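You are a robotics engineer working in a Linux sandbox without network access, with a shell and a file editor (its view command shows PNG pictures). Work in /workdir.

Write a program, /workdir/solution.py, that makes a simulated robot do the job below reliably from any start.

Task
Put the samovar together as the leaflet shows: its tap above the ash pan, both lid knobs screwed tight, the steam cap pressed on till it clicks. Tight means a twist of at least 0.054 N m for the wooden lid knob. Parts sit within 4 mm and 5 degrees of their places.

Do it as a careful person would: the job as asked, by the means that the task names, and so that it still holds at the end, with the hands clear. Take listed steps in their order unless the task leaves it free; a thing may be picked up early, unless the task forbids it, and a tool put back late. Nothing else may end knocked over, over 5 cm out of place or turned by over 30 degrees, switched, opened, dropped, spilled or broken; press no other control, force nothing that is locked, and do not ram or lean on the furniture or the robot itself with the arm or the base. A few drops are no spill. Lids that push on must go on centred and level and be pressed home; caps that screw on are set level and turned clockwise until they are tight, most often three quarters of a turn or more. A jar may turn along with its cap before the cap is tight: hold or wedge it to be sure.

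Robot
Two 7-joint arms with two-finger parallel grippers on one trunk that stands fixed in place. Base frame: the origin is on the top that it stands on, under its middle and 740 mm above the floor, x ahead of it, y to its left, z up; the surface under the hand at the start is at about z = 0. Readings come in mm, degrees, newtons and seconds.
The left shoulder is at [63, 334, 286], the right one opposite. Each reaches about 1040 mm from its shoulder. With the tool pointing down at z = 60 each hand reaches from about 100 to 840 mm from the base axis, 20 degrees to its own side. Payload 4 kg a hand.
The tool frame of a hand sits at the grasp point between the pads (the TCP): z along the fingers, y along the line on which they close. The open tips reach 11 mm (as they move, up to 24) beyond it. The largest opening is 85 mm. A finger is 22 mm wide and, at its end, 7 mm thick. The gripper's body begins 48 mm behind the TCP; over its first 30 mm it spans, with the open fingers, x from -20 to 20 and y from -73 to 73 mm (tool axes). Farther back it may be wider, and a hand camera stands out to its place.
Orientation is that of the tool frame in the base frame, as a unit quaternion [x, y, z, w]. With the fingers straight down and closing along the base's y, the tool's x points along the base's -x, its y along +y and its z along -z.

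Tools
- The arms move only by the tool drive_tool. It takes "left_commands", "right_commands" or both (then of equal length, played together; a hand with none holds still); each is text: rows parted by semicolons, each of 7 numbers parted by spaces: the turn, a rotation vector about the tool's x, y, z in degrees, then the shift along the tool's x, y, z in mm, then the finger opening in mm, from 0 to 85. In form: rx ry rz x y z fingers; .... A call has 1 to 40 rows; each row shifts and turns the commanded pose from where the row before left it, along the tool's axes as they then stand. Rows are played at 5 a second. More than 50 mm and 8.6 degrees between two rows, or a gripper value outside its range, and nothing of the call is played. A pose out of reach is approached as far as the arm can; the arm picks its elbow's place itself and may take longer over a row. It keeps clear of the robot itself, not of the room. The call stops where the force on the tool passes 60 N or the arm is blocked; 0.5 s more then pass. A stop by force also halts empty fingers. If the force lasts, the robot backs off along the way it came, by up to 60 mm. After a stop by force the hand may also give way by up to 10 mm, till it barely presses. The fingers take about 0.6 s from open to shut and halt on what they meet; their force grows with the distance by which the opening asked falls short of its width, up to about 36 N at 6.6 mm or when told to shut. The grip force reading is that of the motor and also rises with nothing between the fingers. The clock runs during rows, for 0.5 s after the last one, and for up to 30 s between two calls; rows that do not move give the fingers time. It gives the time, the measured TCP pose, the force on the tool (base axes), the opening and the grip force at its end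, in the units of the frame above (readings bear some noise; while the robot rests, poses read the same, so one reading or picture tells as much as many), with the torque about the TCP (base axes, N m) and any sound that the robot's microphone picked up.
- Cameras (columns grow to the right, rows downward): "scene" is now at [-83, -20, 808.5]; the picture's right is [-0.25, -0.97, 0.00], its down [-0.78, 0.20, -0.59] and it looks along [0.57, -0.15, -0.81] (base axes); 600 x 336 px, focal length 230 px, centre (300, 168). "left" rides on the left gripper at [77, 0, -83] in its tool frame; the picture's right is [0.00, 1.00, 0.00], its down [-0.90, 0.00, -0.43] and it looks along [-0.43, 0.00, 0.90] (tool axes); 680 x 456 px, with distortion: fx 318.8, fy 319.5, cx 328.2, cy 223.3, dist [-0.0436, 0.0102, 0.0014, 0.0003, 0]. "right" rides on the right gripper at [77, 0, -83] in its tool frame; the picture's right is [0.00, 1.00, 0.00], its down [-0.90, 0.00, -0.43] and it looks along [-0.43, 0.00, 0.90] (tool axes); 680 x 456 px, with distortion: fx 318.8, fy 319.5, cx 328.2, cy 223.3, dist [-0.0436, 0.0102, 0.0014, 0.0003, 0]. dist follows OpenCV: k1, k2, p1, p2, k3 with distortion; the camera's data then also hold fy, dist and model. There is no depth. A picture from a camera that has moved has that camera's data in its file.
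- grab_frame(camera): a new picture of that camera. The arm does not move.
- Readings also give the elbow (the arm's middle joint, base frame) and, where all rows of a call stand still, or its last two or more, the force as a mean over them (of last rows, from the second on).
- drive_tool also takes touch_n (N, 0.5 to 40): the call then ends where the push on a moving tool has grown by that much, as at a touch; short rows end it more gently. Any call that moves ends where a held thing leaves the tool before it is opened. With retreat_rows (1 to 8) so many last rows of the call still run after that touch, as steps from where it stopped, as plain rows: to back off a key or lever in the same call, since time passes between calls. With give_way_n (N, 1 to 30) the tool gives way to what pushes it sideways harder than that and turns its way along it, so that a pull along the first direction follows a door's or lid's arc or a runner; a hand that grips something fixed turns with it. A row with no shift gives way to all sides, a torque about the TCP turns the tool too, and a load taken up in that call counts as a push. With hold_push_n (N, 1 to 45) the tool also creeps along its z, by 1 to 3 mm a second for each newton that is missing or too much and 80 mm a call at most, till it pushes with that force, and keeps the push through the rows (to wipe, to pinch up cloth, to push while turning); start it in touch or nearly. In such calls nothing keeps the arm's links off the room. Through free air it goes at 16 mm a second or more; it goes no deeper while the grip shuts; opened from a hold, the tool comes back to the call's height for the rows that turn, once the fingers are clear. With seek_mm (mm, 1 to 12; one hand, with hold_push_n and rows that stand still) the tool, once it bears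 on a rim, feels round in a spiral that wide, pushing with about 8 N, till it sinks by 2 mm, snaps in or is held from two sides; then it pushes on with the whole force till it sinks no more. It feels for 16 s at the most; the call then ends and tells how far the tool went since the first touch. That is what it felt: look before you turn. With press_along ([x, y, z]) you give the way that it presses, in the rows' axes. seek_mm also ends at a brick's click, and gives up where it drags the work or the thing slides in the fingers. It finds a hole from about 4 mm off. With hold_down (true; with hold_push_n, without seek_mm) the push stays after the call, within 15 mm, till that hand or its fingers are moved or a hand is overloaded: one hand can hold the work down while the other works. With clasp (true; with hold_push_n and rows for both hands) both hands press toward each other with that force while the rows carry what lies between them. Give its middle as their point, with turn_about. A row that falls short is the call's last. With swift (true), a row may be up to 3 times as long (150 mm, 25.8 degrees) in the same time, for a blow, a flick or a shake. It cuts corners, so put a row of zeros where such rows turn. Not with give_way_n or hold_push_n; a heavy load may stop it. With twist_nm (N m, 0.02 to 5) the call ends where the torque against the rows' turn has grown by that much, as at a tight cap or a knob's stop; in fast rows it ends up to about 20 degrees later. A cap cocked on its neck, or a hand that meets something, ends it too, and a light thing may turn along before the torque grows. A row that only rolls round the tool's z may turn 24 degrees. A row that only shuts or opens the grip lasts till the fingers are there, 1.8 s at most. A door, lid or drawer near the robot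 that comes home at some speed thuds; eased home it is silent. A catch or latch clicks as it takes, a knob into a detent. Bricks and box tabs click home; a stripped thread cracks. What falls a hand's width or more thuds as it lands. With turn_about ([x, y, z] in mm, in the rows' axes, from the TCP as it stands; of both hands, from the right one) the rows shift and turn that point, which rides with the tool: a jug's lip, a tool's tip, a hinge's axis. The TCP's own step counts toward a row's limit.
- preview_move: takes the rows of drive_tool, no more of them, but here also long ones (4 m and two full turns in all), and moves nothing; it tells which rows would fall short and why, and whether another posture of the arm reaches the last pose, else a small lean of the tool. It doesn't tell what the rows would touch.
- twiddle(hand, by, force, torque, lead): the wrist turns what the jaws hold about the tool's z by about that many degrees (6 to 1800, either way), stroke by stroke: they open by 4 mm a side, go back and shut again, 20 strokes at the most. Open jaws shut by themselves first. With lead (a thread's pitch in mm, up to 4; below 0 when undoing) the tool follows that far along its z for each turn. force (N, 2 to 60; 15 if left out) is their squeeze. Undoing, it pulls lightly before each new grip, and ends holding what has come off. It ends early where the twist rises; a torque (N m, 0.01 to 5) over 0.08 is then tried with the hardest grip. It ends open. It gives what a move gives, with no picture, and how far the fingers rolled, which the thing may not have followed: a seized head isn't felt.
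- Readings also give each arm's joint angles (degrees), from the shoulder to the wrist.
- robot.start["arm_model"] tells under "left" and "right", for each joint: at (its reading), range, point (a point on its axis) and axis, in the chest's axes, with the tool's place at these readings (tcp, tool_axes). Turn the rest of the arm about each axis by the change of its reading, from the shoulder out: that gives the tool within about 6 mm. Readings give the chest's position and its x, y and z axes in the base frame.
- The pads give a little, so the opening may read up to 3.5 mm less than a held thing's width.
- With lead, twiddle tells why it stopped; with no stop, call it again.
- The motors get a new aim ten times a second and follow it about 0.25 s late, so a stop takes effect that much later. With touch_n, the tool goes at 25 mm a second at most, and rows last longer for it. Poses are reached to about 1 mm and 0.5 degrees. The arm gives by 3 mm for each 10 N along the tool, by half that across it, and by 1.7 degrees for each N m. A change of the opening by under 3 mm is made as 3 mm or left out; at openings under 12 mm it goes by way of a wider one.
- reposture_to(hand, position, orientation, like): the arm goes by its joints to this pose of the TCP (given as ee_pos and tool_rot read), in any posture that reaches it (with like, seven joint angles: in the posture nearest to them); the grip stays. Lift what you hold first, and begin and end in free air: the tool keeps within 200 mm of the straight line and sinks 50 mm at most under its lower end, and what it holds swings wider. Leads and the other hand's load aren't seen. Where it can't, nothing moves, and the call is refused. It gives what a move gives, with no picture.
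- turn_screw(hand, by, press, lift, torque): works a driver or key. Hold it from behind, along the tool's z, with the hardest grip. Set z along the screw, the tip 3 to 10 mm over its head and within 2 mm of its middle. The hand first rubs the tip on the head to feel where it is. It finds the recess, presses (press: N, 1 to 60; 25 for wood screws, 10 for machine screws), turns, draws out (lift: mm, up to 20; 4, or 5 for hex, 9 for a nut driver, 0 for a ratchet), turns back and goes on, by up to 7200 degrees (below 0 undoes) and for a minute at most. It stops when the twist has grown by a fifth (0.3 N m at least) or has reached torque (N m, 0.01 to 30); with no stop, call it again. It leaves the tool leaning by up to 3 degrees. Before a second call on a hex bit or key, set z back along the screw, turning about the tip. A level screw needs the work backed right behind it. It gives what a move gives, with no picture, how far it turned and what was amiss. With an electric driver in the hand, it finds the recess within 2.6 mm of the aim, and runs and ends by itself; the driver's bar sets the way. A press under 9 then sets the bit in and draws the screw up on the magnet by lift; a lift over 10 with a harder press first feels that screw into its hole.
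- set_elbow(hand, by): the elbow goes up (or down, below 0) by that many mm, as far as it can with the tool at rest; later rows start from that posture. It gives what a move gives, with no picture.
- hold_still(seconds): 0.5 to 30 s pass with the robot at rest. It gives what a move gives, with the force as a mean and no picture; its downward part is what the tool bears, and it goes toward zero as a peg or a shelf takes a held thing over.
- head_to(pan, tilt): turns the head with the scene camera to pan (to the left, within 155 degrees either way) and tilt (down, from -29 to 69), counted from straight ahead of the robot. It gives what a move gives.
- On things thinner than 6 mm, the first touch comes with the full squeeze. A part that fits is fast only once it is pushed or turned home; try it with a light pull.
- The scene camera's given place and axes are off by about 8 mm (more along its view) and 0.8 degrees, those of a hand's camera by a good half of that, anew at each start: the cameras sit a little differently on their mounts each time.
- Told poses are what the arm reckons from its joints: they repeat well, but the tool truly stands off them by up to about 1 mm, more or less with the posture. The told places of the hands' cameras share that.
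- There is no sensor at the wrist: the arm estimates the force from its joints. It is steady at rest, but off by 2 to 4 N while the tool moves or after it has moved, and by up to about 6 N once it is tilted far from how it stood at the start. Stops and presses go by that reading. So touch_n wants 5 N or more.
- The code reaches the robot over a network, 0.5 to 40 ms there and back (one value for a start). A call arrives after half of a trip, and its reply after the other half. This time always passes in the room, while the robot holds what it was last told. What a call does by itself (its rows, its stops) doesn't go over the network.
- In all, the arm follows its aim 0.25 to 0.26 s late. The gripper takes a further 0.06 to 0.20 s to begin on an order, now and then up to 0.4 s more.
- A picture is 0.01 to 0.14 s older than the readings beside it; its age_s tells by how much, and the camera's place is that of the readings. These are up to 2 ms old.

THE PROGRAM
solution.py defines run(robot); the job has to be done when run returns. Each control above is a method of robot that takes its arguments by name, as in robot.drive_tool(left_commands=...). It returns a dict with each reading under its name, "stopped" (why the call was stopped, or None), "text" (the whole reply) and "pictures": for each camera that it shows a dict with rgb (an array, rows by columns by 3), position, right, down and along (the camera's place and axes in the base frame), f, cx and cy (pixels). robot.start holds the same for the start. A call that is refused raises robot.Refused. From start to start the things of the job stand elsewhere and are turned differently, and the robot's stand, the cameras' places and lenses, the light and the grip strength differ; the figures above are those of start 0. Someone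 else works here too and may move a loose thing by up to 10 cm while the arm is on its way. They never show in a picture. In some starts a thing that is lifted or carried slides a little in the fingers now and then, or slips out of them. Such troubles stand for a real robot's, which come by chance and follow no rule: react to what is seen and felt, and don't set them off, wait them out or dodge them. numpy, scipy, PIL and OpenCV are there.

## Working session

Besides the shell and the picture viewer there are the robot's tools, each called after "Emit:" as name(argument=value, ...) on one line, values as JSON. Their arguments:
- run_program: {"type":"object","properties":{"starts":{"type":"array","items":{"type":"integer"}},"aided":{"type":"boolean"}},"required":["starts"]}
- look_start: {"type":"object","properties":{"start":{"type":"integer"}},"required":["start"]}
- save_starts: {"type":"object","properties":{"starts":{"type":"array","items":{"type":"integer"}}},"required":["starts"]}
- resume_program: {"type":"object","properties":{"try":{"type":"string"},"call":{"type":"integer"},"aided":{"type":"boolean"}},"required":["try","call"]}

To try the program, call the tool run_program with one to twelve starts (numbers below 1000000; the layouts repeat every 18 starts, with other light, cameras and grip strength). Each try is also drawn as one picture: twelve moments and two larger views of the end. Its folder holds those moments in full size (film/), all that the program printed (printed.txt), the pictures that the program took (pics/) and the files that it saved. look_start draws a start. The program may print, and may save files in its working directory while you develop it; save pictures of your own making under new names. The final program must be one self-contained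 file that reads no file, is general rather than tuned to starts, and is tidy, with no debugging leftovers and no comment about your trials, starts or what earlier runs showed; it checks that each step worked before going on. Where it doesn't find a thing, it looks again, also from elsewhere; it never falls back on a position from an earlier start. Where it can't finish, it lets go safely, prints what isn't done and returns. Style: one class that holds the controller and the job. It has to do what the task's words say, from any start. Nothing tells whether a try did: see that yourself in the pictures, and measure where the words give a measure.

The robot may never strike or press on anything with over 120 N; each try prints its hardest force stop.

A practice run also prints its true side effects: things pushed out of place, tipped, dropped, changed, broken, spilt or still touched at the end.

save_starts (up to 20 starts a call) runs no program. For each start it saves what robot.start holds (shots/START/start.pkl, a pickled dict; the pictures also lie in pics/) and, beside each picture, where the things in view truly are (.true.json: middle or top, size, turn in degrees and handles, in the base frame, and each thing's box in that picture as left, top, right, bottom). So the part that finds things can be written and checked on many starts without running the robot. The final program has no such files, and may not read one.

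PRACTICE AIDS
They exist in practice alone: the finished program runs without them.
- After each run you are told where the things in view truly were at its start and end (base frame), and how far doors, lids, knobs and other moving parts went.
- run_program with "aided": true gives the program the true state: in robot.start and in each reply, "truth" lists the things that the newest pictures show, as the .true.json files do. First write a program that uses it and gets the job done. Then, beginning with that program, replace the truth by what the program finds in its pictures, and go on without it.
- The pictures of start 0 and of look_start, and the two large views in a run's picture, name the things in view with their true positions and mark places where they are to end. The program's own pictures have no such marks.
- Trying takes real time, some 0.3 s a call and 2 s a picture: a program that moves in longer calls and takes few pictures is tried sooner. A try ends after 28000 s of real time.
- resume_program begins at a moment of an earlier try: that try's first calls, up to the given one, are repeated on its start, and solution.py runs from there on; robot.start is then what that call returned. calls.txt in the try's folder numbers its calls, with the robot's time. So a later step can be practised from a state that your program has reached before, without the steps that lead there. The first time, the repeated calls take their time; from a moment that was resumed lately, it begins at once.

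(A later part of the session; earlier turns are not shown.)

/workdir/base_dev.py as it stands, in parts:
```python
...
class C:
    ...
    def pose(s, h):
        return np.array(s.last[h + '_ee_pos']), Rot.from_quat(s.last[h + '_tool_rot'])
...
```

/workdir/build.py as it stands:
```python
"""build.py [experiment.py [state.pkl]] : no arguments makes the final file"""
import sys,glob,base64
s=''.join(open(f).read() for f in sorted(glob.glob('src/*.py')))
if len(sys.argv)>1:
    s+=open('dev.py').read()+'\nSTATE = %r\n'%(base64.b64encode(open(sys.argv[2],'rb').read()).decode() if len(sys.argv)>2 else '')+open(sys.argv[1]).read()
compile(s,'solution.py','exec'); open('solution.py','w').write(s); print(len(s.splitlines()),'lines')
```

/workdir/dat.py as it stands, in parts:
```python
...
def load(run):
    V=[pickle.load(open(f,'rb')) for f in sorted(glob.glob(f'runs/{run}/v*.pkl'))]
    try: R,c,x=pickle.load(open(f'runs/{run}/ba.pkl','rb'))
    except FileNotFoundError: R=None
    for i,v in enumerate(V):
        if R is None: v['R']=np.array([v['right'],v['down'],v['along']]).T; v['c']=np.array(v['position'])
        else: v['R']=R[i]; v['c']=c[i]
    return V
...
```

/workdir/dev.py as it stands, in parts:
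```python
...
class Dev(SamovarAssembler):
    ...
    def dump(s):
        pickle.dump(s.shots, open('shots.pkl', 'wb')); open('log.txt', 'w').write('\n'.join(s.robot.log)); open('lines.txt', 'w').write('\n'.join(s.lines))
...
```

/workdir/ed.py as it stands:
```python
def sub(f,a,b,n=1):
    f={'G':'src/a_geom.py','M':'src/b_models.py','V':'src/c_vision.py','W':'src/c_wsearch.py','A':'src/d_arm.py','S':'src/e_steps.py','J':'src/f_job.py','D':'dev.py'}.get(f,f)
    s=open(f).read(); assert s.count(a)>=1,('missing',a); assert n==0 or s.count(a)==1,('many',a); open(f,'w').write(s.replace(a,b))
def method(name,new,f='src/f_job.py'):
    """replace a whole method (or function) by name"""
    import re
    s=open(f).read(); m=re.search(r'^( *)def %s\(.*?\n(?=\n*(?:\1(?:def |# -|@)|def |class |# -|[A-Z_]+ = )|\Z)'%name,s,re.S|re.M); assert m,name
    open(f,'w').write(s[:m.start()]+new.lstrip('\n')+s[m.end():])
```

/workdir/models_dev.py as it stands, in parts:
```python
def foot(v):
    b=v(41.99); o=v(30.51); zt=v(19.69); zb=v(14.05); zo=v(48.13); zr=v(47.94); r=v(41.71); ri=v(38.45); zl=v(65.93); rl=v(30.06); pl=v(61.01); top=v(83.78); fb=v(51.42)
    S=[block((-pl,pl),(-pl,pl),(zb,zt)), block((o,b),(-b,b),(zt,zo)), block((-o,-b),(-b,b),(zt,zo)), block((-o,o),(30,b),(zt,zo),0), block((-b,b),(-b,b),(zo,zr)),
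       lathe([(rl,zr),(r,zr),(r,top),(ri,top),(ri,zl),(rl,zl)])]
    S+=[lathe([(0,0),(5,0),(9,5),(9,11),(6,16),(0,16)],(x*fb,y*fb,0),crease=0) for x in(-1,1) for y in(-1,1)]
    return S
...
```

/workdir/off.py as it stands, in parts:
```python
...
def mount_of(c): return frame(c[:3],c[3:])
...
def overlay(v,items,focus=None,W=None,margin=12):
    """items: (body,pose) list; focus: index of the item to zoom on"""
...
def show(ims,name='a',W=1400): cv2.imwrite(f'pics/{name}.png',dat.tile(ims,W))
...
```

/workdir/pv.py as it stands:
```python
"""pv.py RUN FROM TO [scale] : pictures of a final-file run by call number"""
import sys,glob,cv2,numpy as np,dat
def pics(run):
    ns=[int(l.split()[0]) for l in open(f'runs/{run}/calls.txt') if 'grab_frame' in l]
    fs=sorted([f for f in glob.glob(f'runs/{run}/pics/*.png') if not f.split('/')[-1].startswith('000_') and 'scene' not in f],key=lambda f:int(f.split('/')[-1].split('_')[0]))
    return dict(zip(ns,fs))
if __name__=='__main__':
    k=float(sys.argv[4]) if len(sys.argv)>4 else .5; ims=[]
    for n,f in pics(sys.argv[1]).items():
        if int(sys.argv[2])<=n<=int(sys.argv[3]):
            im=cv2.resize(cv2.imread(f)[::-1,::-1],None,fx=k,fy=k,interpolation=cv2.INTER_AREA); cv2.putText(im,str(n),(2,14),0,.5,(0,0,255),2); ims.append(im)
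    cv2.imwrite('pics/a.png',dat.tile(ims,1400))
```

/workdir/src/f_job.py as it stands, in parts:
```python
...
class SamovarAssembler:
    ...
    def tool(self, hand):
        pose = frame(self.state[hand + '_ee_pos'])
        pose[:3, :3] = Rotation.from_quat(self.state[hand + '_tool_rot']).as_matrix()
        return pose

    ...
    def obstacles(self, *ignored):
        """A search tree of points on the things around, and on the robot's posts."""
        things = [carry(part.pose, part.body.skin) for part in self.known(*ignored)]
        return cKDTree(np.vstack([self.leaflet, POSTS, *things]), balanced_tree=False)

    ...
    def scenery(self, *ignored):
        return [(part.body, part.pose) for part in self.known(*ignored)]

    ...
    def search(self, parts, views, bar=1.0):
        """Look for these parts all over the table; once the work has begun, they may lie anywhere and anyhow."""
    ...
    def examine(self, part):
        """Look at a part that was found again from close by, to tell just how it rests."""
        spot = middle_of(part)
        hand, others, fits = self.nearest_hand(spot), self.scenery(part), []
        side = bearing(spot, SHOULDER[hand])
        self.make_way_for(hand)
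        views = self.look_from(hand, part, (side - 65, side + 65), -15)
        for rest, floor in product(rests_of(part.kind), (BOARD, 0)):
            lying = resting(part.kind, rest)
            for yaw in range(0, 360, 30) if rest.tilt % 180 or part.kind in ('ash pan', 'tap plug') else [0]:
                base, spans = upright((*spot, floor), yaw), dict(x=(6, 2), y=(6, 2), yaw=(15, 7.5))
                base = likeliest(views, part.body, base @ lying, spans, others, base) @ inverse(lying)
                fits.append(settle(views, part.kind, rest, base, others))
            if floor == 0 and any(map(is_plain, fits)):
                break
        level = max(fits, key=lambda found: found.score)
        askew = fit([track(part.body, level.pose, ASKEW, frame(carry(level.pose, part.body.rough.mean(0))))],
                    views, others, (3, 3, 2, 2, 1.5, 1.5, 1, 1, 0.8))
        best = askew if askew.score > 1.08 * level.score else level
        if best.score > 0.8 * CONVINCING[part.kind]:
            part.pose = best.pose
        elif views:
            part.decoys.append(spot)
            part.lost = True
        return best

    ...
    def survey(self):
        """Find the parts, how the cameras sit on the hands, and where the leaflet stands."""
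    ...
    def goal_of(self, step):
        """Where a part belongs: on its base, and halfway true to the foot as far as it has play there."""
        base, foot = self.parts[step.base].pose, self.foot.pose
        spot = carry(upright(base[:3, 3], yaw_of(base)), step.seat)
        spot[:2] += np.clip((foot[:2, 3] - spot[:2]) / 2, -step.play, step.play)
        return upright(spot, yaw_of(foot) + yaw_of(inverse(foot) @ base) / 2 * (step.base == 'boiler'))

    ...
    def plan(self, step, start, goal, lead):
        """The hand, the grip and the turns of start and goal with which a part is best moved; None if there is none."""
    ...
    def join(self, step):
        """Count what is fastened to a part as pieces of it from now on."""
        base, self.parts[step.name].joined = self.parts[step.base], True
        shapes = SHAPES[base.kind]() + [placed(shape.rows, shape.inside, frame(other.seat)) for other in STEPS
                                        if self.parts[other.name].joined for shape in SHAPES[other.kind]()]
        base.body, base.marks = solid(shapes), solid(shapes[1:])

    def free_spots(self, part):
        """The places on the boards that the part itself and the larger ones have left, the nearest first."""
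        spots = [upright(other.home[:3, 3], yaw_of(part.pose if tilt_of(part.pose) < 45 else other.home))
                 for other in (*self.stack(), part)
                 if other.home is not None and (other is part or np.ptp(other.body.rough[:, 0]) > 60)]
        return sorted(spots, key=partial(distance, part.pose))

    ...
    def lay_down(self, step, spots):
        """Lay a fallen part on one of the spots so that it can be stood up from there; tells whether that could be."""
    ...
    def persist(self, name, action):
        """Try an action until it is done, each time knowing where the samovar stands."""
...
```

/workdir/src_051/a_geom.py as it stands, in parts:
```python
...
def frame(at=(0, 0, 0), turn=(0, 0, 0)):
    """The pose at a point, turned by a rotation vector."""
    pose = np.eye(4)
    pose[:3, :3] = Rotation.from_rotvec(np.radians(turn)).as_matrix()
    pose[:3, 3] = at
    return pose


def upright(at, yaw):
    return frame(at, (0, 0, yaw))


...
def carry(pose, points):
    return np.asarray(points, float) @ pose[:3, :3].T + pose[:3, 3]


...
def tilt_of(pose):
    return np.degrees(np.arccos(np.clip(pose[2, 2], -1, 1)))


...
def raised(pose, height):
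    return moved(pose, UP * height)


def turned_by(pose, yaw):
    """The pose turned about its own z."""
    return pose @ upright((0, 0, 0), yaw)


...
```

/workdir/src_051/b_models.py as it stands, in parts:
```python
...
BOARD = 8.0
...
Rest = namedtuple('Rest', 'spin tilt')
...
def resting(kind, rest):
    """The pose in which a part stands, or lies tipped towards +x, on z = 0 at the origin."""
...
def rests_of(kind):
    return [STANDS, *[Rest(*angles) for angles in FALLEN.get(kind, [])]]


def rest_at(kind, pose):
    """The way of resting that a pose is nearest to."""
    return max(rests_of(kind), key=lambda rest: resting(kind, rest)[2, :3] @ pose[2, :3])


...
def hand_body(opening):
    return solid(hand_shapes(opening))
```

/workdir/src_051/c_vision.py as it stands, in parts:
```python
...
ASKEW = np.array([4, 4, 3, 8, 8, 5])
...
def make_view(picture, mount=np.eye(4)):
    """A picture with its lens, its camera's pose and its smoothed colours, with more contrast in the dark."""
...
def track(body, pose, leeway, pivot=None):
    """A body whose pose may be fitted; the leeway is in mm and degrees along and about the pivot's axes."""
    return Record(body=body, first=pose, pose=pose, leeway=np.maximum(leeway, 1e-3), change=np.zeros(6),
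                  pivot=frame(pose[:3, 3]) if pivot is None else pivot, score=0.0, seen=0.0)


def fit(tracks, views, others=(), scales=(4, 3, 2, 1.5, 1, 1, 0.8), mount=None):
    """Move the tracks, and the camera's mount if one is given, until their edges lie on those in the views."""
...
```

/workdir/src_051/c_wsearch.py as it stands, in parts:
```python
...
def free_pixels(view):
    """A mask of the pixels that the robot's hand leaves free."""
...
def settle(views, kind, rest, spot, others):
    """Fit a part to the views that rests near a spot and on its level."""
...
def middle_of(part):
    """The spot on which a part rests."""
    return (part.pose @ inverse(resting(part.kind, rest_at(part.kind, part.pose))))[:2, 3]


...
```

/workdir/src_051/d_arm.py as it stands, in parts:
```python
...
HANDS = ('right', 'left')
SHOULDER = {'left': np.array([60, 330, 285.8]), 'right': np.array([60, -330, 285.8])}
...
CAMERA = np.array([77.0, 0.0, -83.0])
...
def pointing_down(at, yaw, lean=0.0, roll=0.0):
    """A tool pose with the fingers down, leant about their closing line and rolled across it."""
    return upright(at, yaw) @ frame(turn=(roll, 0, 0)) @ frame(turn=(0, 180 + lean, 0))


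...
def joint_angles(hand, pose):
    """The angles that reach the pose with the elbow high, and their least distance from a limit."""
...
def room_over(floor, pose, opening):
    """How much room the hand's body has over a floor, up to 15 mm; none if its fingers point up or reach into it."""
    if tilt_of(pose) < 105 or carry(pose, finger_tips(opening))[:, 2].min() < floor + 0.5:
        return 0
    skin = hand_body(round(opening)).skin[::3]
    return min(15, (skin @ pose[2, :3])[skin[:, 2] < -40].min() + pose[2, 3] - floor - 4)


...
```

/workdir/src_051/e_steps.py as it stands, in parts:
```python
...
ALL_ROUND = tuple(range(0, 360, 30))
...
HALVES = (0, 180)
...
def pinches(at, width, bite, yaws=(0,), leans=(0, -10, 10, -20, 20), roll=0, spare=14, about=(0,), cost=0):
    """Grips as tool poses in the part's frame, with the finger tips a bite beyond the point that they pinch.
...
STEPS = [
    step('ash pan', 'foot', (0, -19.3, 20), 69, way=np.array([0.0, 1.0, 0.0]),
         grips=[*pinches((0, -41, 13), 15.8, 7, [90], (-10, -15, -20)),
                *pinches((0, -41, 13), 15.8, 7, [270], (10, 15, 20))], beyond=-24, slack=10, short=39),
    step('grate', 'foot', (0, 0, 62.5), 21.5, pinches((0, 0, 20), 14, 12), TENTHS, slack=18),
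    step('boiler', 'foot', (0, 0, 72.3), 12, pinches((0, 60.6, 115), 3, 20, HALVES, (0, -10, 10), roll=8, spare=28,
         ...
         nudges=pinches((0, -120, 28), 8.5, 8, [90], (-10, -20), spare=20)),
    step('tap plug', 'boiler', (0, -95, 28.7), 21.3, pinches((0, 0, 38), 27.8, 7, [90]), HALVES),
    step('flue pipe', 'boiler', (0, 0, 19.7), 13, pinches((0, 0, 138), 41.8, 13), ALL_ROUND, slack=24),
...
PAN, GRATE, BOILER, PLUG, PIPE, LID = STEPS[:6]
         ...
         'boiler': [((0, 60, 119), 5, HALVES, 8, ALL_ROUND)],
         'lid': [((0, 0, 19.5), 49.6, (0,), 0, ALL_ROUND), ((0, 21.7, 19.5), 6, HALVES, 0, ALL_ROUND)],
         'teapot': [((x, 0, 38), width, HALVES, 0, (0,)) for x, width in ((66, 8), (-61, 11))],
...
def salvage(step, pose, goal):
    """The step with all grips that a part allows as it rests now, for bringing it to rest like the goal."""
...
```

```bash
cd /workdir && cat src/c_vision.py; grep -n "def \|^[A-Z_]* =" src/b_models.py; sed -n '/^def lid/,/^$/p' src/b_models.py
```

```text
# ---------------------------------------------------------------- pictures

# How freely a pose is fitted, in mm along and degrees about x, y and z.
MOUNT_LEEWAY = np.array([4, 4, 5, 0.6, 0.6, 0.6])
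STANDING = np.array([5, 5, 1, 0, 0, 5])
ON_ITS_LEVEL = np.array([5, 5, 0.3, 0, 0, 5])
ASKEW = np.array([4, 4, 3, 8, 8, 5])
SEATED = np.array([3, 3, 1, 1.5, 1.5, 4])
LOOSELY_SEATED = np.array([3, 3, 3, 4.5, 4.5, 4])
SLIDING = np.array([0.5, 0.3, 2, 1, 3, 0.7])
FINE = (2, 1.5, 1, 1, 0.8)
FIXED_POINT = 128


def make_view(picture, mount=np.eye(4)):
    """A picture with its lens, its camera's pose and its smoothed colours, with more contrast in the dark."""
    told = np.eye(4)
    u, _, vt = np.linalg.svd(np.array([picture['right'], picture['down'], picture['along']]).T)
    told[:3, :3], told[:3, 3] = u @ vt, picture['position']
    rgb = np.ascontiguousarray(picture['rgb'])
    lab = cv2.cvtColor(cv2.GaussianBlur(rgb.astype(np.float32) / 255, (0, 0), 0.8), cv2.COLOR_RGB2Lab)
    dark = np.exp(-lab[..., :1] / 20)
    lab = np.dstack([lab[..., :1] + 30 * (1 - dark), lab[..., 1:] * (1.5 + 2.25 * dark)]) * FIXED_POINT
    return Record(rgb=rgb, lab=lab.astype(np.int16), told=told, pose=told @ mount, screens=[], free=None,
                  focal=np.array([picture['f'], picture.get('fy', picture['f'])]),
                  centre=np.array([picture['cx'], picture['cy']]), size=np.array(rgb.shape[1::-1]),
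                  dist=np.array(picture.get('dist', np.zeros(5)), float))


def project(view, points):
    local = (points - view.pose[:3, 3]) @ view.pose[:3, :3]
    depth = np.maximum(local[..., 2], 1e-3)
    x, y = np.clip(local[..., 0] / depth, -2, 2), np.clip(local[..., 1] / depth, -2, 2)
    k1, k2, p1, p2, _ = view.dist
    r2 = x * x + y * y
    grow = 1 + r2 * (k1 + k2 * r2)
    bent = [x * grow + 2 * p1 * x * y + p2 * (r2 + 2 * x * x), y * grow + 2 * p2 * x * y + p1 * (r2 + 2 * y * y)]
    return np.stack(bent, -1) * view.focal + view.centre


def in_picture(view, pixels, margin=4):
    return ((pixels > margin) & (pixels < view.size - 1 - margin)).all(-1)


def sample(image, pixels):
    grid = pixels.astype(np.float32).reshape(len(pixels), -1, 2)
    values = cv2.remap(image, grid, None, cv2.INTER_LINEAR, borderMode=cv2.BORDER_REPLICATE)
    return values.reshape(pixels.shape[:-1] + image.shape[2:]) / np.float32(FIXED_POINT)


def shown_edges(view, body, pose, others=()):
    """Indices and weights of the body's edge samples that the view shows, about 3 pixels apart."""
    rows, eye = body.rows, view.pose[:3, 3]
    sight = carry(inverse(pose), eye) - rows[:, :3]
    first, second = (sight * rows[:, 6:9]).sum(1) > 0, (sight * rows[:, 9:12]).sum(1) > 0
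    weight = np.where(first != second, 1.0, rows[:, 12] * first) * ~body.seam
    index = np.flatnonzero(weight)
    pixels = project(view, carry(pose, rows[index, :3]))
    index = index[in_picture(view, pixels)]
    clear = carry(pose, rows[index, :3] + 1.3 * unit(rows[index, 6:9] + rows[index, 9:12]))
    for other, place in [*view.screens, (body, pose), *others]:
        if len(index):
            keep = ~blocked(other, place, clear, eye)
            index, clear = index[keep], clear[keep]
    index = index[np.argsort(-weight[index], kind='stable')]
    cells = (project(view, carry(pose, rows[index, :3])) // 2.5).astype(int) @ [1, 1000]
    index = index[np.unique(cells, return_index=True)[1]]
    return index, weight[index]


def edge_pixels(view, rows, pose):
    """Edge samples as points in the room, as pixels, and as normals in the picture."""
    turn = np.swapaxes(pose[..., :3, :3], -1, -2)
    points = rows[:, :3] @ turn + pose[..., None, :3, 3]
    pixels = project(view, points)
    tangent = unit(project(view, points + 0.1 * rows[:, 3:6] @ turn) - pixels)
    return points, pixels, tangent[..., ::-1] * [1, -1]


def edge_strength(view, pixels, normals):
    """How strongly the picture changes across, rather than along, the given edges."""
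    across, along = (np.linalg.norm(sample(view.lab, pixels + way) - sample(view.lab, pixels - way), axis=-1) / 2
                     for way in (normals, normals[..., ::-1] * [1, -1]))
    return np.maximum(across - along, 0)


def match_edges(view, pixels, normals, scale):
    """For each edge sample, the offset along its normal to the likeliest edge in the picture, and its worth."""
    offsets = np.arange(-np.ceil(2.5 * scale + 1), np.ceil(2.5 * scale + 1) + 0.1, 0.5)
    strength = edge_strength(view, pixels[:, None] + offsets[:, None] * normals[:, None], normals[:, None])
    left, middle, right = strength[:, :-2], strength[:, 1:-1], strength[:, 2:]
    worth = middle ** 2 / (middle ** 2 + 9) * ((middle >= left) & (middle > right))
    best = (worth * middle ** 0.3 * np.exp(-0.5 * (offsets[1:-1] / (1.3 * scale)) ** 2)).argmax(1)
    at = np.arange(len(best)), best
    fine = 0.25 * (left[at] - right[at]) / np.minimum(left[at] - 2 * middle[at] + right[at], -1e-6)
    return offsets[1:-1][best] + np.clip(fine, -0.25, 0.25), worth[at]


def sweep_edges(view, pixels, normals, weight, reach):
    """Like match_edges, but for the one shift of all samples together that puts most of them on edges."""
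    line = np.linspace(-reach, reach, 25)
    shifts, stride = np.stack(np.meshgrid(line, line), -1).reshape(-1, 2), len(pixels) // 120 + 1
    strength = edge_strength(view, pixels[::stride] + shifts[:, None], normals[::stride])
    scores = strength / (strength + 5) @ weight[::stride] / weight[::stride].sum()
    return normals @ shifts[scores.argmax()], np.full(len(pixels), scores.max() - np.median(scores))


def pixel_slopes(view, points, normals):
    """How far each point's pixel moves along its normal for a millimetre along each base axis."""
    pixels = project(view, points)
    return np.stack([((project(view, points + step) - pixels) * normals).sum(1) for step in np.eye(3) * 0.1], 1) * 10


def track(body, pose, leeway, pivot=None):
    """A body whose pose may be fitted; the leeway is in mm and degrees along and about the pivot's axes."""
    return Record(body=body, first=pose, pose=pose, leeway=np.maximum(leeway, 1e-3), change=np.zeros(6),
                  pivot=frame(pose[:3, 3]) if pivot is None else pivot, score=0.0, seen=0.0)


def fit(tracks, views, others=(), scales=(4, 3, 2, 1.5, 1, 1, 0.8), mount=None):
    """Move the tracks, and the camera's mount if one is given, until their edges lie on those in the views."""
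    count = 6 * len(tracks) + 6
    stiffness = np.concatenate([t.leeway for t in tracks] + [MOUNT_LEEWAY if mount else np.full(6, 1e-3)]) ** -2.0
    shown = {}
    for turn, scale in enumerate(scales):
        change = np.concatenate([t.change for t in tracks] + [mount.change if mount else np.zeros(6)])
        normal, pull = np.diag(stiffness), -stiffness * change
        for number, thing in enumerate(tracks):
            slots = np.r_[6 * number:6 * number + 6, count - 6:count]
            around = [*others, *[(t.body, t.pose) for t in tracks if t is not thing]]
            found = thing.seen = 0.0
            for place, view in enumerate(views):
                if turn % 3 == 0:
                    shown[number, place] = shown_edges(view, thing.body, thing.pose, around)
                index, weight = shown[number, place]
                if len(index) < 8:
                    continue
                points, pixels, normals = edge_pixels(view, thing.body.rows[index], thing.pose)
                if scale > 3:
                    offsets, worth = sweep_edges(view, pixels, normals, weight, scale)
                else:
                    offsets, worth = match_edges(view, pixels, normals, scale)
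                slopes = pixel_slopes(view, points, normals)
                rates = np.c_[rates_about(thing.pivot, points, slopes), -rates_about(view.pose, points, slopes)]
                found += (weight * worth * np.exp(-0.5 * (offsets / 1.2) ** 2)).sum()
                thing.seen += weight.sum()
                doubt = 1 + (offsets / scale) ** 2 if scale <= 3 else 1 + 4 * np.mean(offsets ** 2) / scale ** 2
                weight = weight * worth / (doubt ** 2 * min(scale, 1.5) ** 2 * (2 + weight.sum() / 100))
                normal[np.ix_(slots, slots)] += rates.T @ (rates * weight[:, None])
                pull[slots] += rates.T @ (weight * offsets)
            thing.score = found / max(thing.seen, 8)
        change = (change + np.linalg.solve(normal, pull)).reshape(-1, 6)
        for thing, own in zip(tracks, change):
            thing.change = own
            thing.pose = thing.pivot @ frame(own[:3], own[3:]) @ inverse(thing.pivot) @ thing.first
        if mount:
            mount.change = change[-1]
            for view in views:
                view.pose = view.told @ frame(mount.change[:3], mount.change[3:])
    return tracks[0]


def rates_about(pivot, points, slopes):
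    """How far the pixels move for a shift along, and a turn about, each of the pivot's axes."""
    turning = np.radians(np.cross(points - pivot[:3, 3], slopes))
    return np.c_[slopes @ pivot[:3, :3], turning @ pivot[:3, :3]]


def likeliest(views, body, pose, spans, others=(), pivot=None):
    """The pose that puts most of the body's edges on edges in the views; spans give (reach, step) for each freedom."""
    lines = [step * np.arange(-(reach // step), reach // step + 1) for reach, step in
             (spans.get(freedom, (0, 1)) for freedom in ('x', 'y', 'z', 'roll', 'pitch', 'yaw'))]
    changes = np.stack(np.meshgrid(*lines), -1).reshape(-1, 6)
    moves, pivot = np.tile(np.eye(4), (len(changes), 1, 1)), frame(pose[:3, 3]) if pivot is None else pivot
    moves[:, :3, 3], moves[:, :3, :3] = changes[:, :3], Rotation.from_rotvec(changes[:, 3:], degrees=True).as_matrix()
    poses, total = pivot @ moves @ inverse(pivot) @ pose, -1e-6 * np.abs(changes).sum(1)
    for view in views:
        index, weight = shown_edges(view, body, pose, others)
        if len(index) >= 8:
            stride = len(index) // 150 + 1
            strength = edge_strength(view, *edge_pixels(view, body.rows[index[::stride]], poses)[1:])
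            total += strength ** 2 / (strength ** 2 + 9) @ weight[::stride] * stride
    return poses[total.argmax()]


def facing(views, kind, pose):
    """The pose turned so that a round part's marks lie where the views show them."""
    return likeliest(views, marks_of(kind), pose, dict(yaw=(180, 1.5)), pivot=pose) if marks_of(kind) else pose


def recess_contrast(view, foot):
    """How much darker the foot's front looks just within the jambs than on them; None if the view does not show it."""
    patches = carry(foot, np.stack(np.meshgrid([-0.7, 0, 0.7], [-42], [32, 35, 38, 41]), -1).reshape(-1, 3)
                    + np.array([-34.5, -27.8, 27.8, 34.5])[:, None, None] * [1, 0, 0])
    eye, pixels = view.pose[:3, 3], project(view, patches)
    if (unit(patches[2, 4] - eye) @ foot[:3, 1] < 0.35 or not in_picture(view, pixels).all()
            or any(blocked(*screen, patches[:, 4], eye).any() for screen in view.screens)):
        return None
    light = np.log(sample(view.rgb, pixels).mean((1, 2)) * FIXED_POINT + 12)
    return min(light[0] - light[1], light[3] - light[2])
7:BOARD = 8.0
10:def foot_shapes():
20:def pan_shapes():
26:def grate_shapes():
32:def boiler_shapes():
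47:def plug_shapes():
53:def lid_shapes():
60:def teapot_shapes():
70:def turned(*profile, crease=0.3):
74:SHAPES = {
91:STANDS = Rest(0, 0)
92:FALLEN = {'ash pan': [(-90, 90), (-3, 90), (183, 90), (-90, 177)], 'grate': [(0, 144)],
99:TIPPING = {'grate': (40, 60), 'teapot lid': (40, 60), 'crown': (85,)}
102:def finger_reach(opening):
107:def finger_tips(opening):
112:def hand_shapes(opening):
118:    def link(a, b, half_width):
140:def body_of(kind):
145:def marks_of(kind):
151:def resting(kind, rest):
161:def rests_of(kind):
165:def rest_at(kind, pose):
170:def floor_under(kind, pose):
176:def hand_body(opening):
def lid_shapes():
    return [lathe([(54, 0), (56.5, 0), (56.5, 6), (61.3, 6), (61.3, 9.1), (57, 12.5), (24.8, 12.5), (24.8, 18.6),
                   (21.7, 18.6), (21.7, 9), (54, 9)]),
            lathe([(0, 12), (4.7, 12), (4.7, 19), (0, 19)], (0, 44, 0)),
            *[lathe([(0, 12), (2.6, 12), (2.6, 21), (0, 21)], (x, 0, 0)) for x in (-47, 47)]]
```

```bash
cd /workdir && sed -n 88,101p src/b_models.py; sed -n 148,175p src/b_models.py; grep -n "CAMERA" src/*.py | head -4
cat > offf.py <<'EOF'
"""offline views of a final-file run"""
from off import *
import pv, types
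CAMROT=np.array([[0,1,0],[-0.903,0,-0.429],[-0.429,0,0.903]]).T
def fviews(run,ns,mount=np.zeros(6),w=85):
    P=pv.pics(run); V={}
    for n in ns:
        if n not in P: continue
        f=P[n]; p=json.load(open(f[:-4]+'.json')); p['rgb']=cv2.imread(f)[...,::-1]
        v=make_view(p,mount_of(mount)); T=np.eye(4); u,_,vt=np.linalg.svd(v.told[:3,:3]@CAMROT.T); T[:3,:3]=u@vt; T[:3,3]=v.told[:3,3]-T[:3,:3]@np.array(CAMERA)
        v.hand='left' if 'left' in f else 'right'; v.tool=T; v.screens=[(hand_body(w),T)]; v.n=n; v.free=free_pixels(v); V[n]=v
    return V
def fasm(run):
    st={}
    for h in HANDS:
        T=pointing_down((300,540*np.sign(SHOULDER[h][1]),380),180)
        st.update({h+'_ee_pos':T[:3,3],h+'_tool_rot':Rotation.from_matrix(T[:3,:3]).as_quat(),h+'_joint angles':list(joint_angles(h,T)[0]),h+'_width':85.})
    a=SamovarAssembler(types.SimpleNamespace(start=st,Refused=KeyError))
    V=list(fviews(run,sorted(pv.pics(run))[:16]).values())
    a.rise_to=lambda h:None; a.tour=lambda s:iter([V]*4); a.survey(); del a.tour; a.front_known=True
    return a
EOF
cat > t54.py <<'EOF'
from offf import *
run='051_start369'; a=fasm(run); m=a.mounts['right'].change; print(m)
P=a.parts; P['foot'].pose=upright((464,-176,0),68)
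for s in STEPS[:5]: P[s.name].pose=a.goal_of(s); P[s.name].seated=P[s.name].done=True
lid=P['lid']; lid.lost=True
pickle.dump(dict(m=m,leaflet=a.leaflet,poses={k:p.pose for k,p in P.items()}),open('o369.pkl','wb'))
a.make_way_for=lambda h:None
def d(p): return '%s tilt %.0f rest %s'%(carry(p,(0,0,10)).round(1),tilt_of(p),rest_at('lid',p))
ims=[]
for tour,ex in (((224,240),(243,248)),((257,264),(267,272))):
    V=list(fviews(run,range(*tour),m).values()); a.search([lid],V); print('search',lid.lost,d(lid.pose))
    E=list(fviews(run,ex,m).values()); a.look_from=lambda *x:E
    b=a.examine(lid); print('examine %.2f/%d'%(b.score,b.seen),d(b.pose))
    ims+=[overlay(v,[(lid.body,lid.pose)]+a.scenery(lid),0,340) for v in E]
    spot=middle_of(lid)
    for rest,floor in product(rests_of('lid'),(BOARD,0)):
        f=max((settle(E,'lid',rest,upright((*(spot+o),floor),0),a.scenery(lid)) for o in product((-4,0,4),repeat=2)),key=lambda f:f.score)
        k=fit([track(lid.body,f.pose,ASKEW,frame(carry(f.pose,lid.body.rough.mean(0))))],E,a.scenery(lid),(3,3,2,2,1.5,1.5,1,1,0.8))
        print('  ',rest,floor,'%.2f/%d'%(f.score,f.seen),'askew %.2f/%d'%(k.score,k.seen),d(k.pose))
show(ims)
EOF
time python t54.py
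```

```text
# How a part can come to rest when it falls over or leans on another: its spin about its axis and that axis's tilt.
Rest = namedtuple('Rest', 'spin tilt')
STANDS = Rest(0, 0)
FALLEN = {'ash pan': [(-90, 90), (-3, 90), (183, 90), (-90, 177)], 'grate': [(0, 144)],
          'boiler': [(24, 66), (156, 66), (-33, 69), (-147, 69), (-51, 82), (-129, 82), (54, 112), (126, 112)],
          'tap plug': [(0, 78), (90, 100)], 'flue pipe': [(0, 92)], 'steam cap': [(0, 90), (0, 141)],
          'knob': [(0, 90), (0, 57), (0, 124)], 'crown': [(0, 66), (0, 180)], 'strainer': [(0, 78), (0, 180)],
          'teapot': [(spin, 68) for spin in (57, -57, 90, -90, 129, -129)], 'teapot lid': [(0, 135)],
          'lid': [(0, 13), (0, 28)]}
# Tilts from which a part, when let go, tips on to its base or its side by itself.
TIPPING = {'grate': (40, 60), 'teapot lid': (40, 60), 'crown': (85,)}




@lru_cache(maxsize=None)
def resting(kind, rest):
    """The pose in which a part stands, or lies tipped towards +x, on z = 0 at the origin."""
    if rest == STANDS:
        return np.eye(4)
    pose = turned_by(frame(turn=(0, rest.tilt, 0)), rest.spin)
    points = carry(pose, body_of(kind).rows[:, :3])
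    low, high = points.min(0), points.max(0)
    return moved(pose, -np.r_[(low + high)[:2] / 2, low[2]])


def rests_of(kind):
    return [STANDS, *[Rest(*angles) for angles in FALLEN.get(kind, [])]]


def rest_at(kind, pose):
    """The way of resting that a pose is nearest to."""
    return max(rests_of(kind), key=lambda rest: resting(kind, rest)[2, :3] @ pose[2, :3])


def floor_under(kind, pose):
    """The level of the table or board on which a part rests, or over which it is."""
    return min(carry(pose, body_of(kind).rows[:, :3])[:, 2].min(), BOARD)


@lru_cache(maxsize=12)
src/d_arm.py:11:CAMERA = np.array([77.0, 0.0, -83.0])
src/d_arm.py:75:    return moved(pose, point - carry(pose, CAMERA + distance * sight))
src/f_job.py:238:        picture = {**self.robot.grab_frame(camera=hand)['pictures'][hand], 'position': carry(tool, CAMERA)}
[ 5.11  0.57 -2.78  0.04 -0.08  0.04]
search True [440.3  23.4  18. ] tilt 0 rest Rest(spin=0, tilt=0)
examine 0.09/504 [444.2  14.   43.4] tilt 28 rest Rest(spin=0, tilt=0)
   Rest(spin=0, tilt=0) 8.0 0.03/554 askew 0.04/556 [437.2  28.5  17.9] tilt 1 rest Rest(spin=0, tilt=0)
   Rest(spin=0, tilt=0) 0 0.04/525 askew 0.04/526 [432.6  17.8  10. ] tilt 1 rest Rest(spin=0, tilt=0)
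   Rest(spin=0, tilt=13) 8.0 0.07/531 askew 0.07/525 [446.5  27.4  30.7] tilt 13 rest Rest(spin=0, tilt=0)
   Rest(spin=0, tilt=13) 0 0.04/537 askew 0.06/530 [446.2  30.   22.6] tilt 13 rest Rest(spin=0, tilt=0)
   Rest(spin=0, tilt=28) 8.0 0.07/550 askew 0.07/551 [439.   23.7  43.5] tilt 27 rest Rest(spin=0, tilt=0)
   Rest(spin=0, tilt=28) 0 0.07/548 askew 0.08/544 [437.3  27.1  36. ] tilt 26 rest Rest(spin=0, tilt=0)
search False [361.8 -36.3  18. ] tilt 0 rest Rest(spin=0, tilt=0)
examine 0.48/637 [361.4 -36.3  10. ] tilt 0 rest Rest(spin=0, tilt=0)
   Rest(spin=0, tilt=0) 8.0 0.45/645 askew 0.47/644 [361.  -36.2  16.3] tilt 3 rest Rest(spin=0, tilt=0)
   Rest(spin=0, tilt=0) 0 0.47/642 askew 0.49/642 [361.3 -36.4  11.6] tilt 1 rest Rest(spin=0, tilt=0)
   Rest(spin=0, tilt=13) 8.0 0.27/663 askew 0.29/655 [362.7 -36.2  28.4] tilt 11 rest Rest(spin=0, tilt=0)
   Rest(spin=0, tilt=13) 0 0.32/635 askew 0.34/650 [361.7 -36.6  21.3] tilt 10 rest Rest(spin=0, tilt=13)
   Rest(spin=0, tilt=28) 8.0 0.20/686 askew 0.22/682 [358.4 -38.9  43.1] tilt 26 rest Rest(spin=0, tilt=28)
   Rest(spin=0, tilt=28) 0 0.22/670 askew 0.21/677 [358.4 -40.7  35.2] tilt 27 rest Rest(spin=0, tilt=0)
real	0m47.971s
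user	0m49.612s
sys	0m0.831s
```

```bash
cd /workdir && ls runs/*/printed.txt | awk -F/ '$2>="024"' | wc -l; for f in runs/0[2-9]*/printed.txt; do r=$(echo $f | cut -d/ -f2); grep -H "slipped out" $f | sed "s/.*with the //; s/:.*//" | sort -u | while read p; do echo "$p|$r|$(grep -c 'is assembled' $f)"; done; done > /tmp/sl.txt; cut -d'|' -f1 /tmp/sl.txt | sort | uniq -c | sort -rn | tr '\n' ';'; echo; grep "^lid\|^boiler\|^teapot|" /tmp/sl.txt | tr '\n' ' '; cat src/d_arm.py | sed -n 1,99p
```

```text
156
     15 grate;     15 flue pipe;      8 right knob;      8 lid;      7 tap plug;      7 ash pan;      6 boiler;      5 steam cap;      4 teapot;      4 strainer;      3 teapot lid;      3 left knob;      1 runs/050_start345/printed.txt;      1 runs/039_start243/printed.txt;      1 runs/030_start235/printed.txt;      1 crown;
lid|024_start155|0 boiler|027_start109|0 boiler|027_start124|0 boiler|027_start133|0 teapot|027_start141|0 lid|027_start154|0 boiler|027_start155|0 lid|028_start203|1 boiler|029_start216|1 lid|029_start218|0 teapot|030_start230|0 lid|030_start231|0 boiler|030_start238|0 teapot|030_start239|0 teapot|030_start241|0 lid|031_start310|1 lid|049_start320|0 lid|051_start369|0 

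# ---------------------------------------------------------------- the arms

HANDS = ('right', 'left')
SHOULDER = {'left': np.array([60, 330, 285.8]), 'right': np.array([60, -330, 285.8])}
SENSE = {'left': np.array([-1, 1, 1, 1, 1, 1, 1]), 'right': np.array([1, 1, -1, 1, -1, 1, -1])}
LOWEST = np.array([-175, -126, -175, 2, -175, 12, -175])
HIGHEST = np.array([175, 126, 175, 145, 175, 117, 175])
UPPER_ARM, FOREARM, WRIST_TO_TCP = 420.8, 314.4, 309.5
CAMERA = np.array([77.0, 0.0, -83.0])
POSTS = np.vstack([lathe([(0, 0), (radius, 0), (radius, top), (0, top)], (x, y, 0)).rows[::12, :3] for x, y, radius, top
                   in ((0, 0, 45, 130), (-110, 0, 30, 800), (60, 330, 55, 220), (60, -330, 55, 220))])


def pointing_down(at, yaw, lean=0.0, roll=0.0):
    """A tool pose with the fingers down, leant about their closing line and rolled across it."""
    return upright(at, yaw) @ frame(turn=(roll, 0, 0)) @ frame(turn=(0, 180 + lean, 0))


def heading_of(pose):
    """The yaw of a tool that points down."""
    return np.degrees(np.arctan2(-pose[0, 1], pose[1, 1]))


def joint_angles(hand, pose):
    """The angles that reach the pose with the elbow high, and their least distance from a limit."""
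    shoulder, wrist = SHOULDER[hand], carry(pose, -WRIST_TO_TCP * UP)
    span = np.linalg.norm(wrist - shoulder)
    if not 200 < span < UPPER_ARM + FOREARM - 4:
        return None, -1.0
    line = (wrist - shoulder) / span
    along = (UPPER_ARM ** 2 - FOREARM ** 2 + span ** 2) / (2 * span)
    upward, swing = unit(UP - line * line[2]), np.radians(np.arange(-40, 41, 5))[:, None]
    outward = np.cos(swing) * upward + np.sin(swing) * np.cross(line, upward)
    upper = unit(along * line + np.sqrt(UPPER_ARM ** 2 - along ** 2) * outward)
    back = upper[:, :2] @ line[:2] < 0
    first = np.c_[np.arctan2(upper[:, 1], upper[:, 0]) + np.pi * back, np.arccos(upper[:, 2]) * (1 - 2 * back)]
    turn = Rotation.from_euler('ZY', first)
    lower = turn.inv().apply(unit(wrist - shoulder - UPPER_ARM * upper))
    second = np.c_[np.arctan2(lower[:, 1], lower[:, 0]), np.arccos(lower[:, 2])]
    rest = (turn * Rotation.from_euler('ZY', second)).inv().as_matrix() @ (pose[:3, :3] * [-1, -1, 1])
    third = np.c_[np.arctan2(rest[:, 1, 2], rest[:, 0, 2]), np.arccos(np.clip(rest[:, 2, 2], -1, 1)),
                  np.arctan2(rest[:, 2, 1], -rest[:, 2, 0])]
    angles = wrap(np.degrees(np.c_[first, second, third]) * SENSE[hand])
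    margins = np.minimum(angles - LOWEST, HIGHEST - angles).min(1)
    best = np.argmax(np.minimum(margins, 15) - np.degrees(np.abs(swing[:, 0])) / 10)
    return angles[best], margins[best]


def arm_at(hand, angles):
    """The tool's pose at these angles, and points along the middle of the arm's links."""
    angles = np.asarray(angles, float) * SENSE[hand]
    pose, joints = frame(SHOULDER[hand]), [SHOULDER[hand]]
    for turns, length in zip(np.split(angles, [2, 4]), (UPPER_ARM, FOREARM, WRIST_TO_TCP)):
        pose[:3, :3] = pose[:3, :3] @ Rotation.from_euler('ZYZ'[:len(turns)], turns, degrees=True).as_matrix()
        pose[:3, 3] += pose[:3, 2] * length
        joints.append(pose[:3, 3].copy())
    joints[-1] = carry(pose, -170 * UP)
    return pose @ upright((0, 0, 0), 180), np.vstack([spaced(a, b, 40) for a, b in zip(joints, joints[1:])])


def room_over(floor, pose, opening):
    """How much room the hand's body has over a floor, up to 15 mm; none if its fingers point up or reach into it."""
    if tilt_of(pose) < 105 or carry(pose, finger_tips(opening))[:, 2].min() < floor + 0.5:
        return 0
    skin = hand_body(round(opening)).skin[::3]
    return min(15, (skin @ pose[2, :3])[skin[:, 2] < -40].min() + pose[2, 3] - floor - 4)


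def looking_at(point, distance, yaw, lean):
    """The tool pose that shows the point in the open part of the hand camera's picture."""
    pose = pointing_down((0, 0, 0), yaw, lean)
    sight = np.array([-np.sin(np.radians(17.5)), 0, np.cos(np.radians(17.5))])
    return moved(pose, point - carry(pose, CAMERA + distance * sight))


def higher_postures(hand, angles):
    """The posture and ever higher ones: straight up while that is in reach, then drawn back at the shoulder."""
    postures = [np.array(angles)]
    for _ in range(8):
        higher, margin = joint_angles(hand, raised(arm_at(hand, postures[-1])[0], 60))
        if margin < 3 or np.abs(higher - postures[-1]).max() > 45:
            higher = np.clip(postures[-1] + [0, -7, 0, 0, 0, 7, 0], LOWEST + 2, HIGHEST - 2)
        postures.append(higher)
    return [tuple(posture.tolist()) for posture in postures]


def postures_between(start, end):
    return np.linspace(start, end, int(np.abs(np.subtract(start, end)) @ [4, 4, 3, 3, 2, 2, 1] / 6) + 2)


def wrist_first_or_last(start, end):
    """Stops between two postures that leave a long turn of the last joint to a quicker move of its own."""
    change = np.subtract(end, start)
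    spare = np.sign(change[6]) * (abs(change[6]) - np.abs(change[:6]).max())
    if spare * np.sign(change[6]) < 30:
        return [[]]
    return [[(*start[:6], start[6] + spare)], [(*end[:6], end[6] - spare)], []]
```

```bash
cd /workdir && cat > e10.py <<'EOF'
from ed import *
sub('S', "pinches((0, 0, 38), 27.8, 7, [90]), HALVES),", "pinches((0, 0, 38), 27.8, 7, [90]), HALVES, beyond=-1.5),")
sub('M', "'lid': [(0, 13), (0, 28)]}", "'lid': [(0, 13), (0, 28), (0, 180)]}")
sub('M', "'crown': (85,)}", "'crown': (85,), 'lid': (70, 78)}")
sub('S', "((0, 21.7, 19.5), 6, HALVES, 0, ALL_ROUND)],", "((0, 21.7, 19.5), 6, HALVES, 0, ALL_ROUND),\n                 ((0, 38.3, 10), 46, HALVES, 0, ALL_ROUND)],")
EOF
PYTHONPATH=. python e10.py
cat > t55.py <<'EOF'
from offf import *
run='051_start369'; a=fasm(run); m=a.mounts['right'].change
P=a.parts; P['foot'].pose=upright((464,-176,0),68)
for s in STEPS[:5]: P[s.name].pose=a.goal_of(s); P[s.name].seated=P[s.name].done=True
lid=P['lid']; lid.lost=True; lid.pose=raised(a.goal_of(LID),70)
T=fviews(run,[210],m)[210].tool
pickle.dump(dict(n=213,aim=None,opening={'left':85,'right':57.6},mounts={h:vars(x) for h,x in a.mounts.items()},leaflet=a.leaflet.astype(np.float32),front=True,site=a.site,
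   parts={k:{x:y for x,y in vars(p).items() if x not in ('body','marks')} for k,p in P.items()}),open('s369.pkl','wb'))
a.make_way_for=lambda h:None
def d(p): return '%s tilt %.0f rest %s'%(carry(p,(0,0,10)).round(1),tilt_of(p),rest_at('lid',p))
ims=[]
for tour,ex in (((224,231),(243,248)),((224,240),(243,248)),((257,264),(267,272))):
    V=list(fviews(run,range(*tour),m).values()); a.search([lid],V); print('search',lid.lost,d(lid.pose))
    if lid.lost: continue
    E=list(fviews(run,ex,m).values()); a.look_from=lambda *x:E
    b=a.examine(lid); print('examine %.2f/%d'%(b.score,b.seen),d(b.pose))
    ims+=[overlay(v,[(lid.body,lid.pose)]+a.scenery(lid),0,340) for v in E]
show(ims)
s=salvage(LID,lid.pose,np.eye(4)); print(len(s.grips),sorted({(g.width,round(180-tilt_of(lid.pose@g.pose))//5*5) for g in s.grips}))
def mv(spot,plan): print('MOVE',spot[:3,3],tilt_of(spot),plan.hand,plan.grip.width,plan.cost,'slants',180-tilt_of(lid.pose@plan.grip.pose),180-tilt_of(turned_by(spot,plan.spin)@plan.grip.pose))
a.move_to=mv; t=time.time(); print(a.lay_down(LID,a.free_spots(lid)),time.time()-t)
EOF
python t55.py
```

```text
search False [361.8 -34.7  11. ] tilt 180 rest Rest(spin=0, tilt=180)
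examine 0.58/713 [361.3 -36.1  13. ] tilt 176 rest Rest(spin=0, tilt=180)
search False [361.4 -35.2  11. ] tilt 180 rest Rest(spin=0, tilt=180)
examine 0.52/696 [364.9 -37.5  19. ] tilt 180 rest Rest(spin=0, tilt=180)
search False [361.8 -36.3  18. ] tilt 0 rest Rest(spin=0, tilt=0)
examine 0.57/704 [361.2 -35.8  12.4] tilt 177 rest Rest(spin=0, tilt=180)
148 [(46, 0), (46, 10), (46, 15), (46, 25), (46, 30), (46, 40), (46, 45)]
MOVE [440.27  23.41  29.  ] 180.0 right 46 16.03782451588657 slants 12.126077549239767 14.999999999999972
True 5.17466402053833
```

View /workdir/pics/a.png

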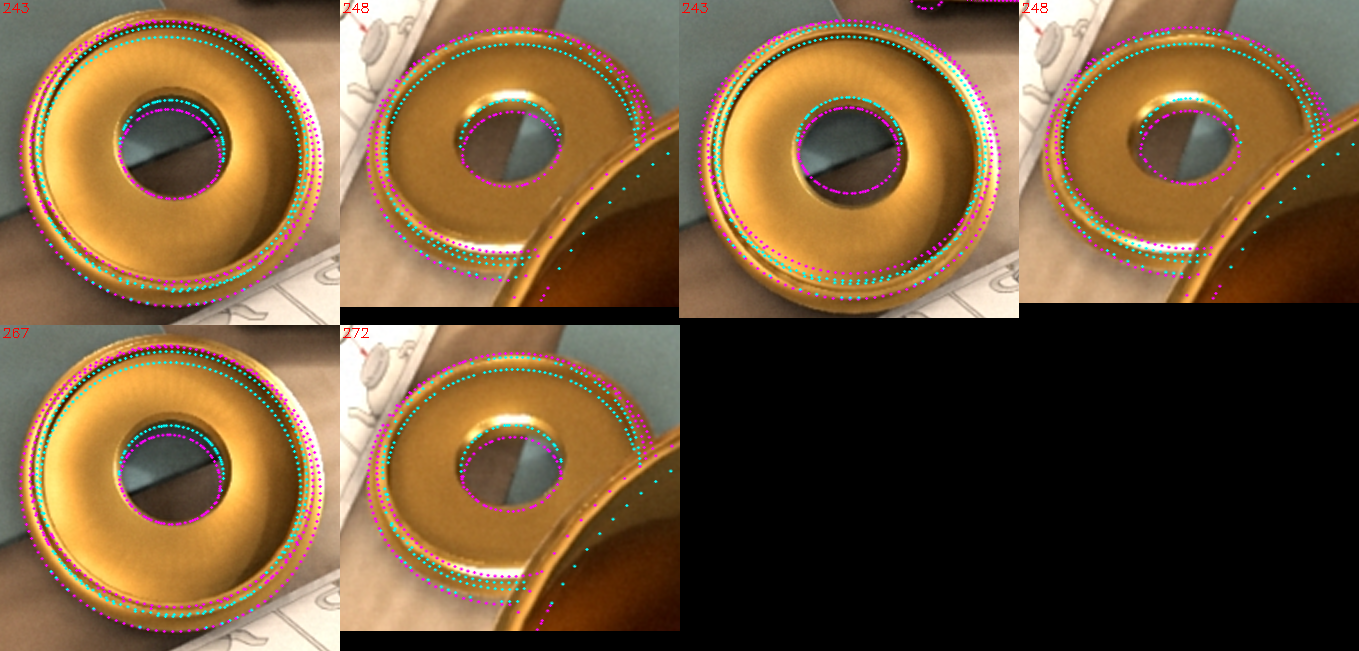

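```bash
cd /workdir && cat > t56.py <<'EOF'
from offf import *
d=pickle.load(open('s369.pkl','rb'))
st={}
for h in HANDS:
    T=pointing_down((300,540*np.sign(SHOULDER[h][1]),380),180)
    st.update({h+'_ee_pos':T[:3,3],h+'_tool_rot':Rotation.from_matrix(T[:3,:3]).as_quat(),h+'_joint angles':list(joint_angles(h,T)[0]),h+'_width':85.})
a=SamovarAssembler(types.SimpleNamespace(start=st,Refused=KeyError)); a.leaflet=d['leaflet']; a.started=a.front_known=True
for h,m in d['mounts'].items(): vars(a.mounts[h]).update(m)
for k,p in d['parts'].items(): vars(a.parts[k]).update(p)
lid=a.parts['lid']; lid.lost=False
if __name__=='__main__':
  lid.pose=upright((440,23,8),0)@resting('lid',Rest(0,180))
  s=salvage(LID,lid.pose,np.eye(4)); obs=a.obstacles(lid)
  print([sp[:2,3].round().tolist() for sp in a.free_spots(lid)])
  for tilt in (60,70,78):
    n=0;ok=[]
    for g in s.grips:
      for sp in range(0,360,30):
        T=turned_by(upright((0,0,10),0)@resting('lid',Rest(0,tilt)),sp)@g.pose
        if room_over(8,T,g.release)>=2.5: ok.append((round(180-tilt_of(lid.pose@g.pose)),round(180-tilt_of(T)),round(abs(T[2,1]),1),round(T[2,3])))
    print(tilt,sorted(set(ok)))
  def mv(spot,plan): print('MOVE',spot[:3,3],tilt_of(spot),plan.hand,plan.grip.width,plan.cost,'slants',180-tilt_of(lid.pose@plan.grip.pose),180-tilt_of(turned_by(spot,plan.spin)@plan.grip.pose))
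  a.move_to=mv
  for spot in a.free_spots(lid)[:2]:
    lid.pose=spot@resting('lid',Rest(0,180)); t=time.time(); print(a.lay_down(LID,a.free_spots(lid)),time.time()-t)
EOF
python t56.py
```

```text
[[440.0, 23.0], [424.0, -433.0]]
60 [(45, 75, np.float64(0.0), 68)]
70 [(45, 65, np.float64(0.0), 75), (45, 71, np.float64(0.5), 55), (45, 71, np.float64(0.5), 91)]
78 [(30, 72, np.float64(0.0), 75), (45, 57, np.float64(0.0), 79), (45, 63, np.float64(0.5), 59), (45, 63, np.float64(0.5), 96)]
MOVE [ 425.64 -441.19   63.55] 70.0 right 46 24.038975922156652 slants 45.0 70.5127493376485
True 2.82458233833313
MOVE [ 430.35 -426.11   66.71] 78.0 right 46 22.927172661132303 slants 30.00000000000003 71.99999999999997
True 6.18015718460083
```

```bash
cd /workdir && cat > e11.py <<'EOF'
from ed import *
sub('J', """        level = max(fits, key=lambda found: found.score)
        askew = fit([track(part.body, level.pose, ASKEW, frame(carry(level.pose, part.body.rough.mean(0))))],
                    views, others, (3, 3, 2, 2, 1.5, 1.5, 1, 1, 0.8))
        best = askew if askew.score > 1.08 * level.score else level
""", """        level = sorted(fits, key=lambda found: -found.score)[:3]
        askew = [fit([track(part.body, found.pose, ASKEW, frame(carry(found.pose, part.body.rough.mean(0))))],
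                     views, others, (3, 3, 2, 2, 1.5, 1.5, 1, 1, 0.8)) for found in level]
        best = max([level[0], *askew], key=lambda found: found.score * (1.08 if found is level[0] else 1))
""")
EOF
PYTHONPATH=. python e11.py; cat > xg.py <<'EOF'
def experiment(d):
    d.aim = {h: d.tool(h) for h in HANDS}; d.site = d.foot.pose
    try: d.persist('lid', d.do_next_step)
    except DeadEnd as e: print('DEAD', e)
    print('\n'.join(l[:150] for l in d.lines if not re.search('review|GAUGE|REVIEW|inspect', l))[-3800:])
EOF
python build.py xg.py s369.pkl
```

```text
2347 lines
```

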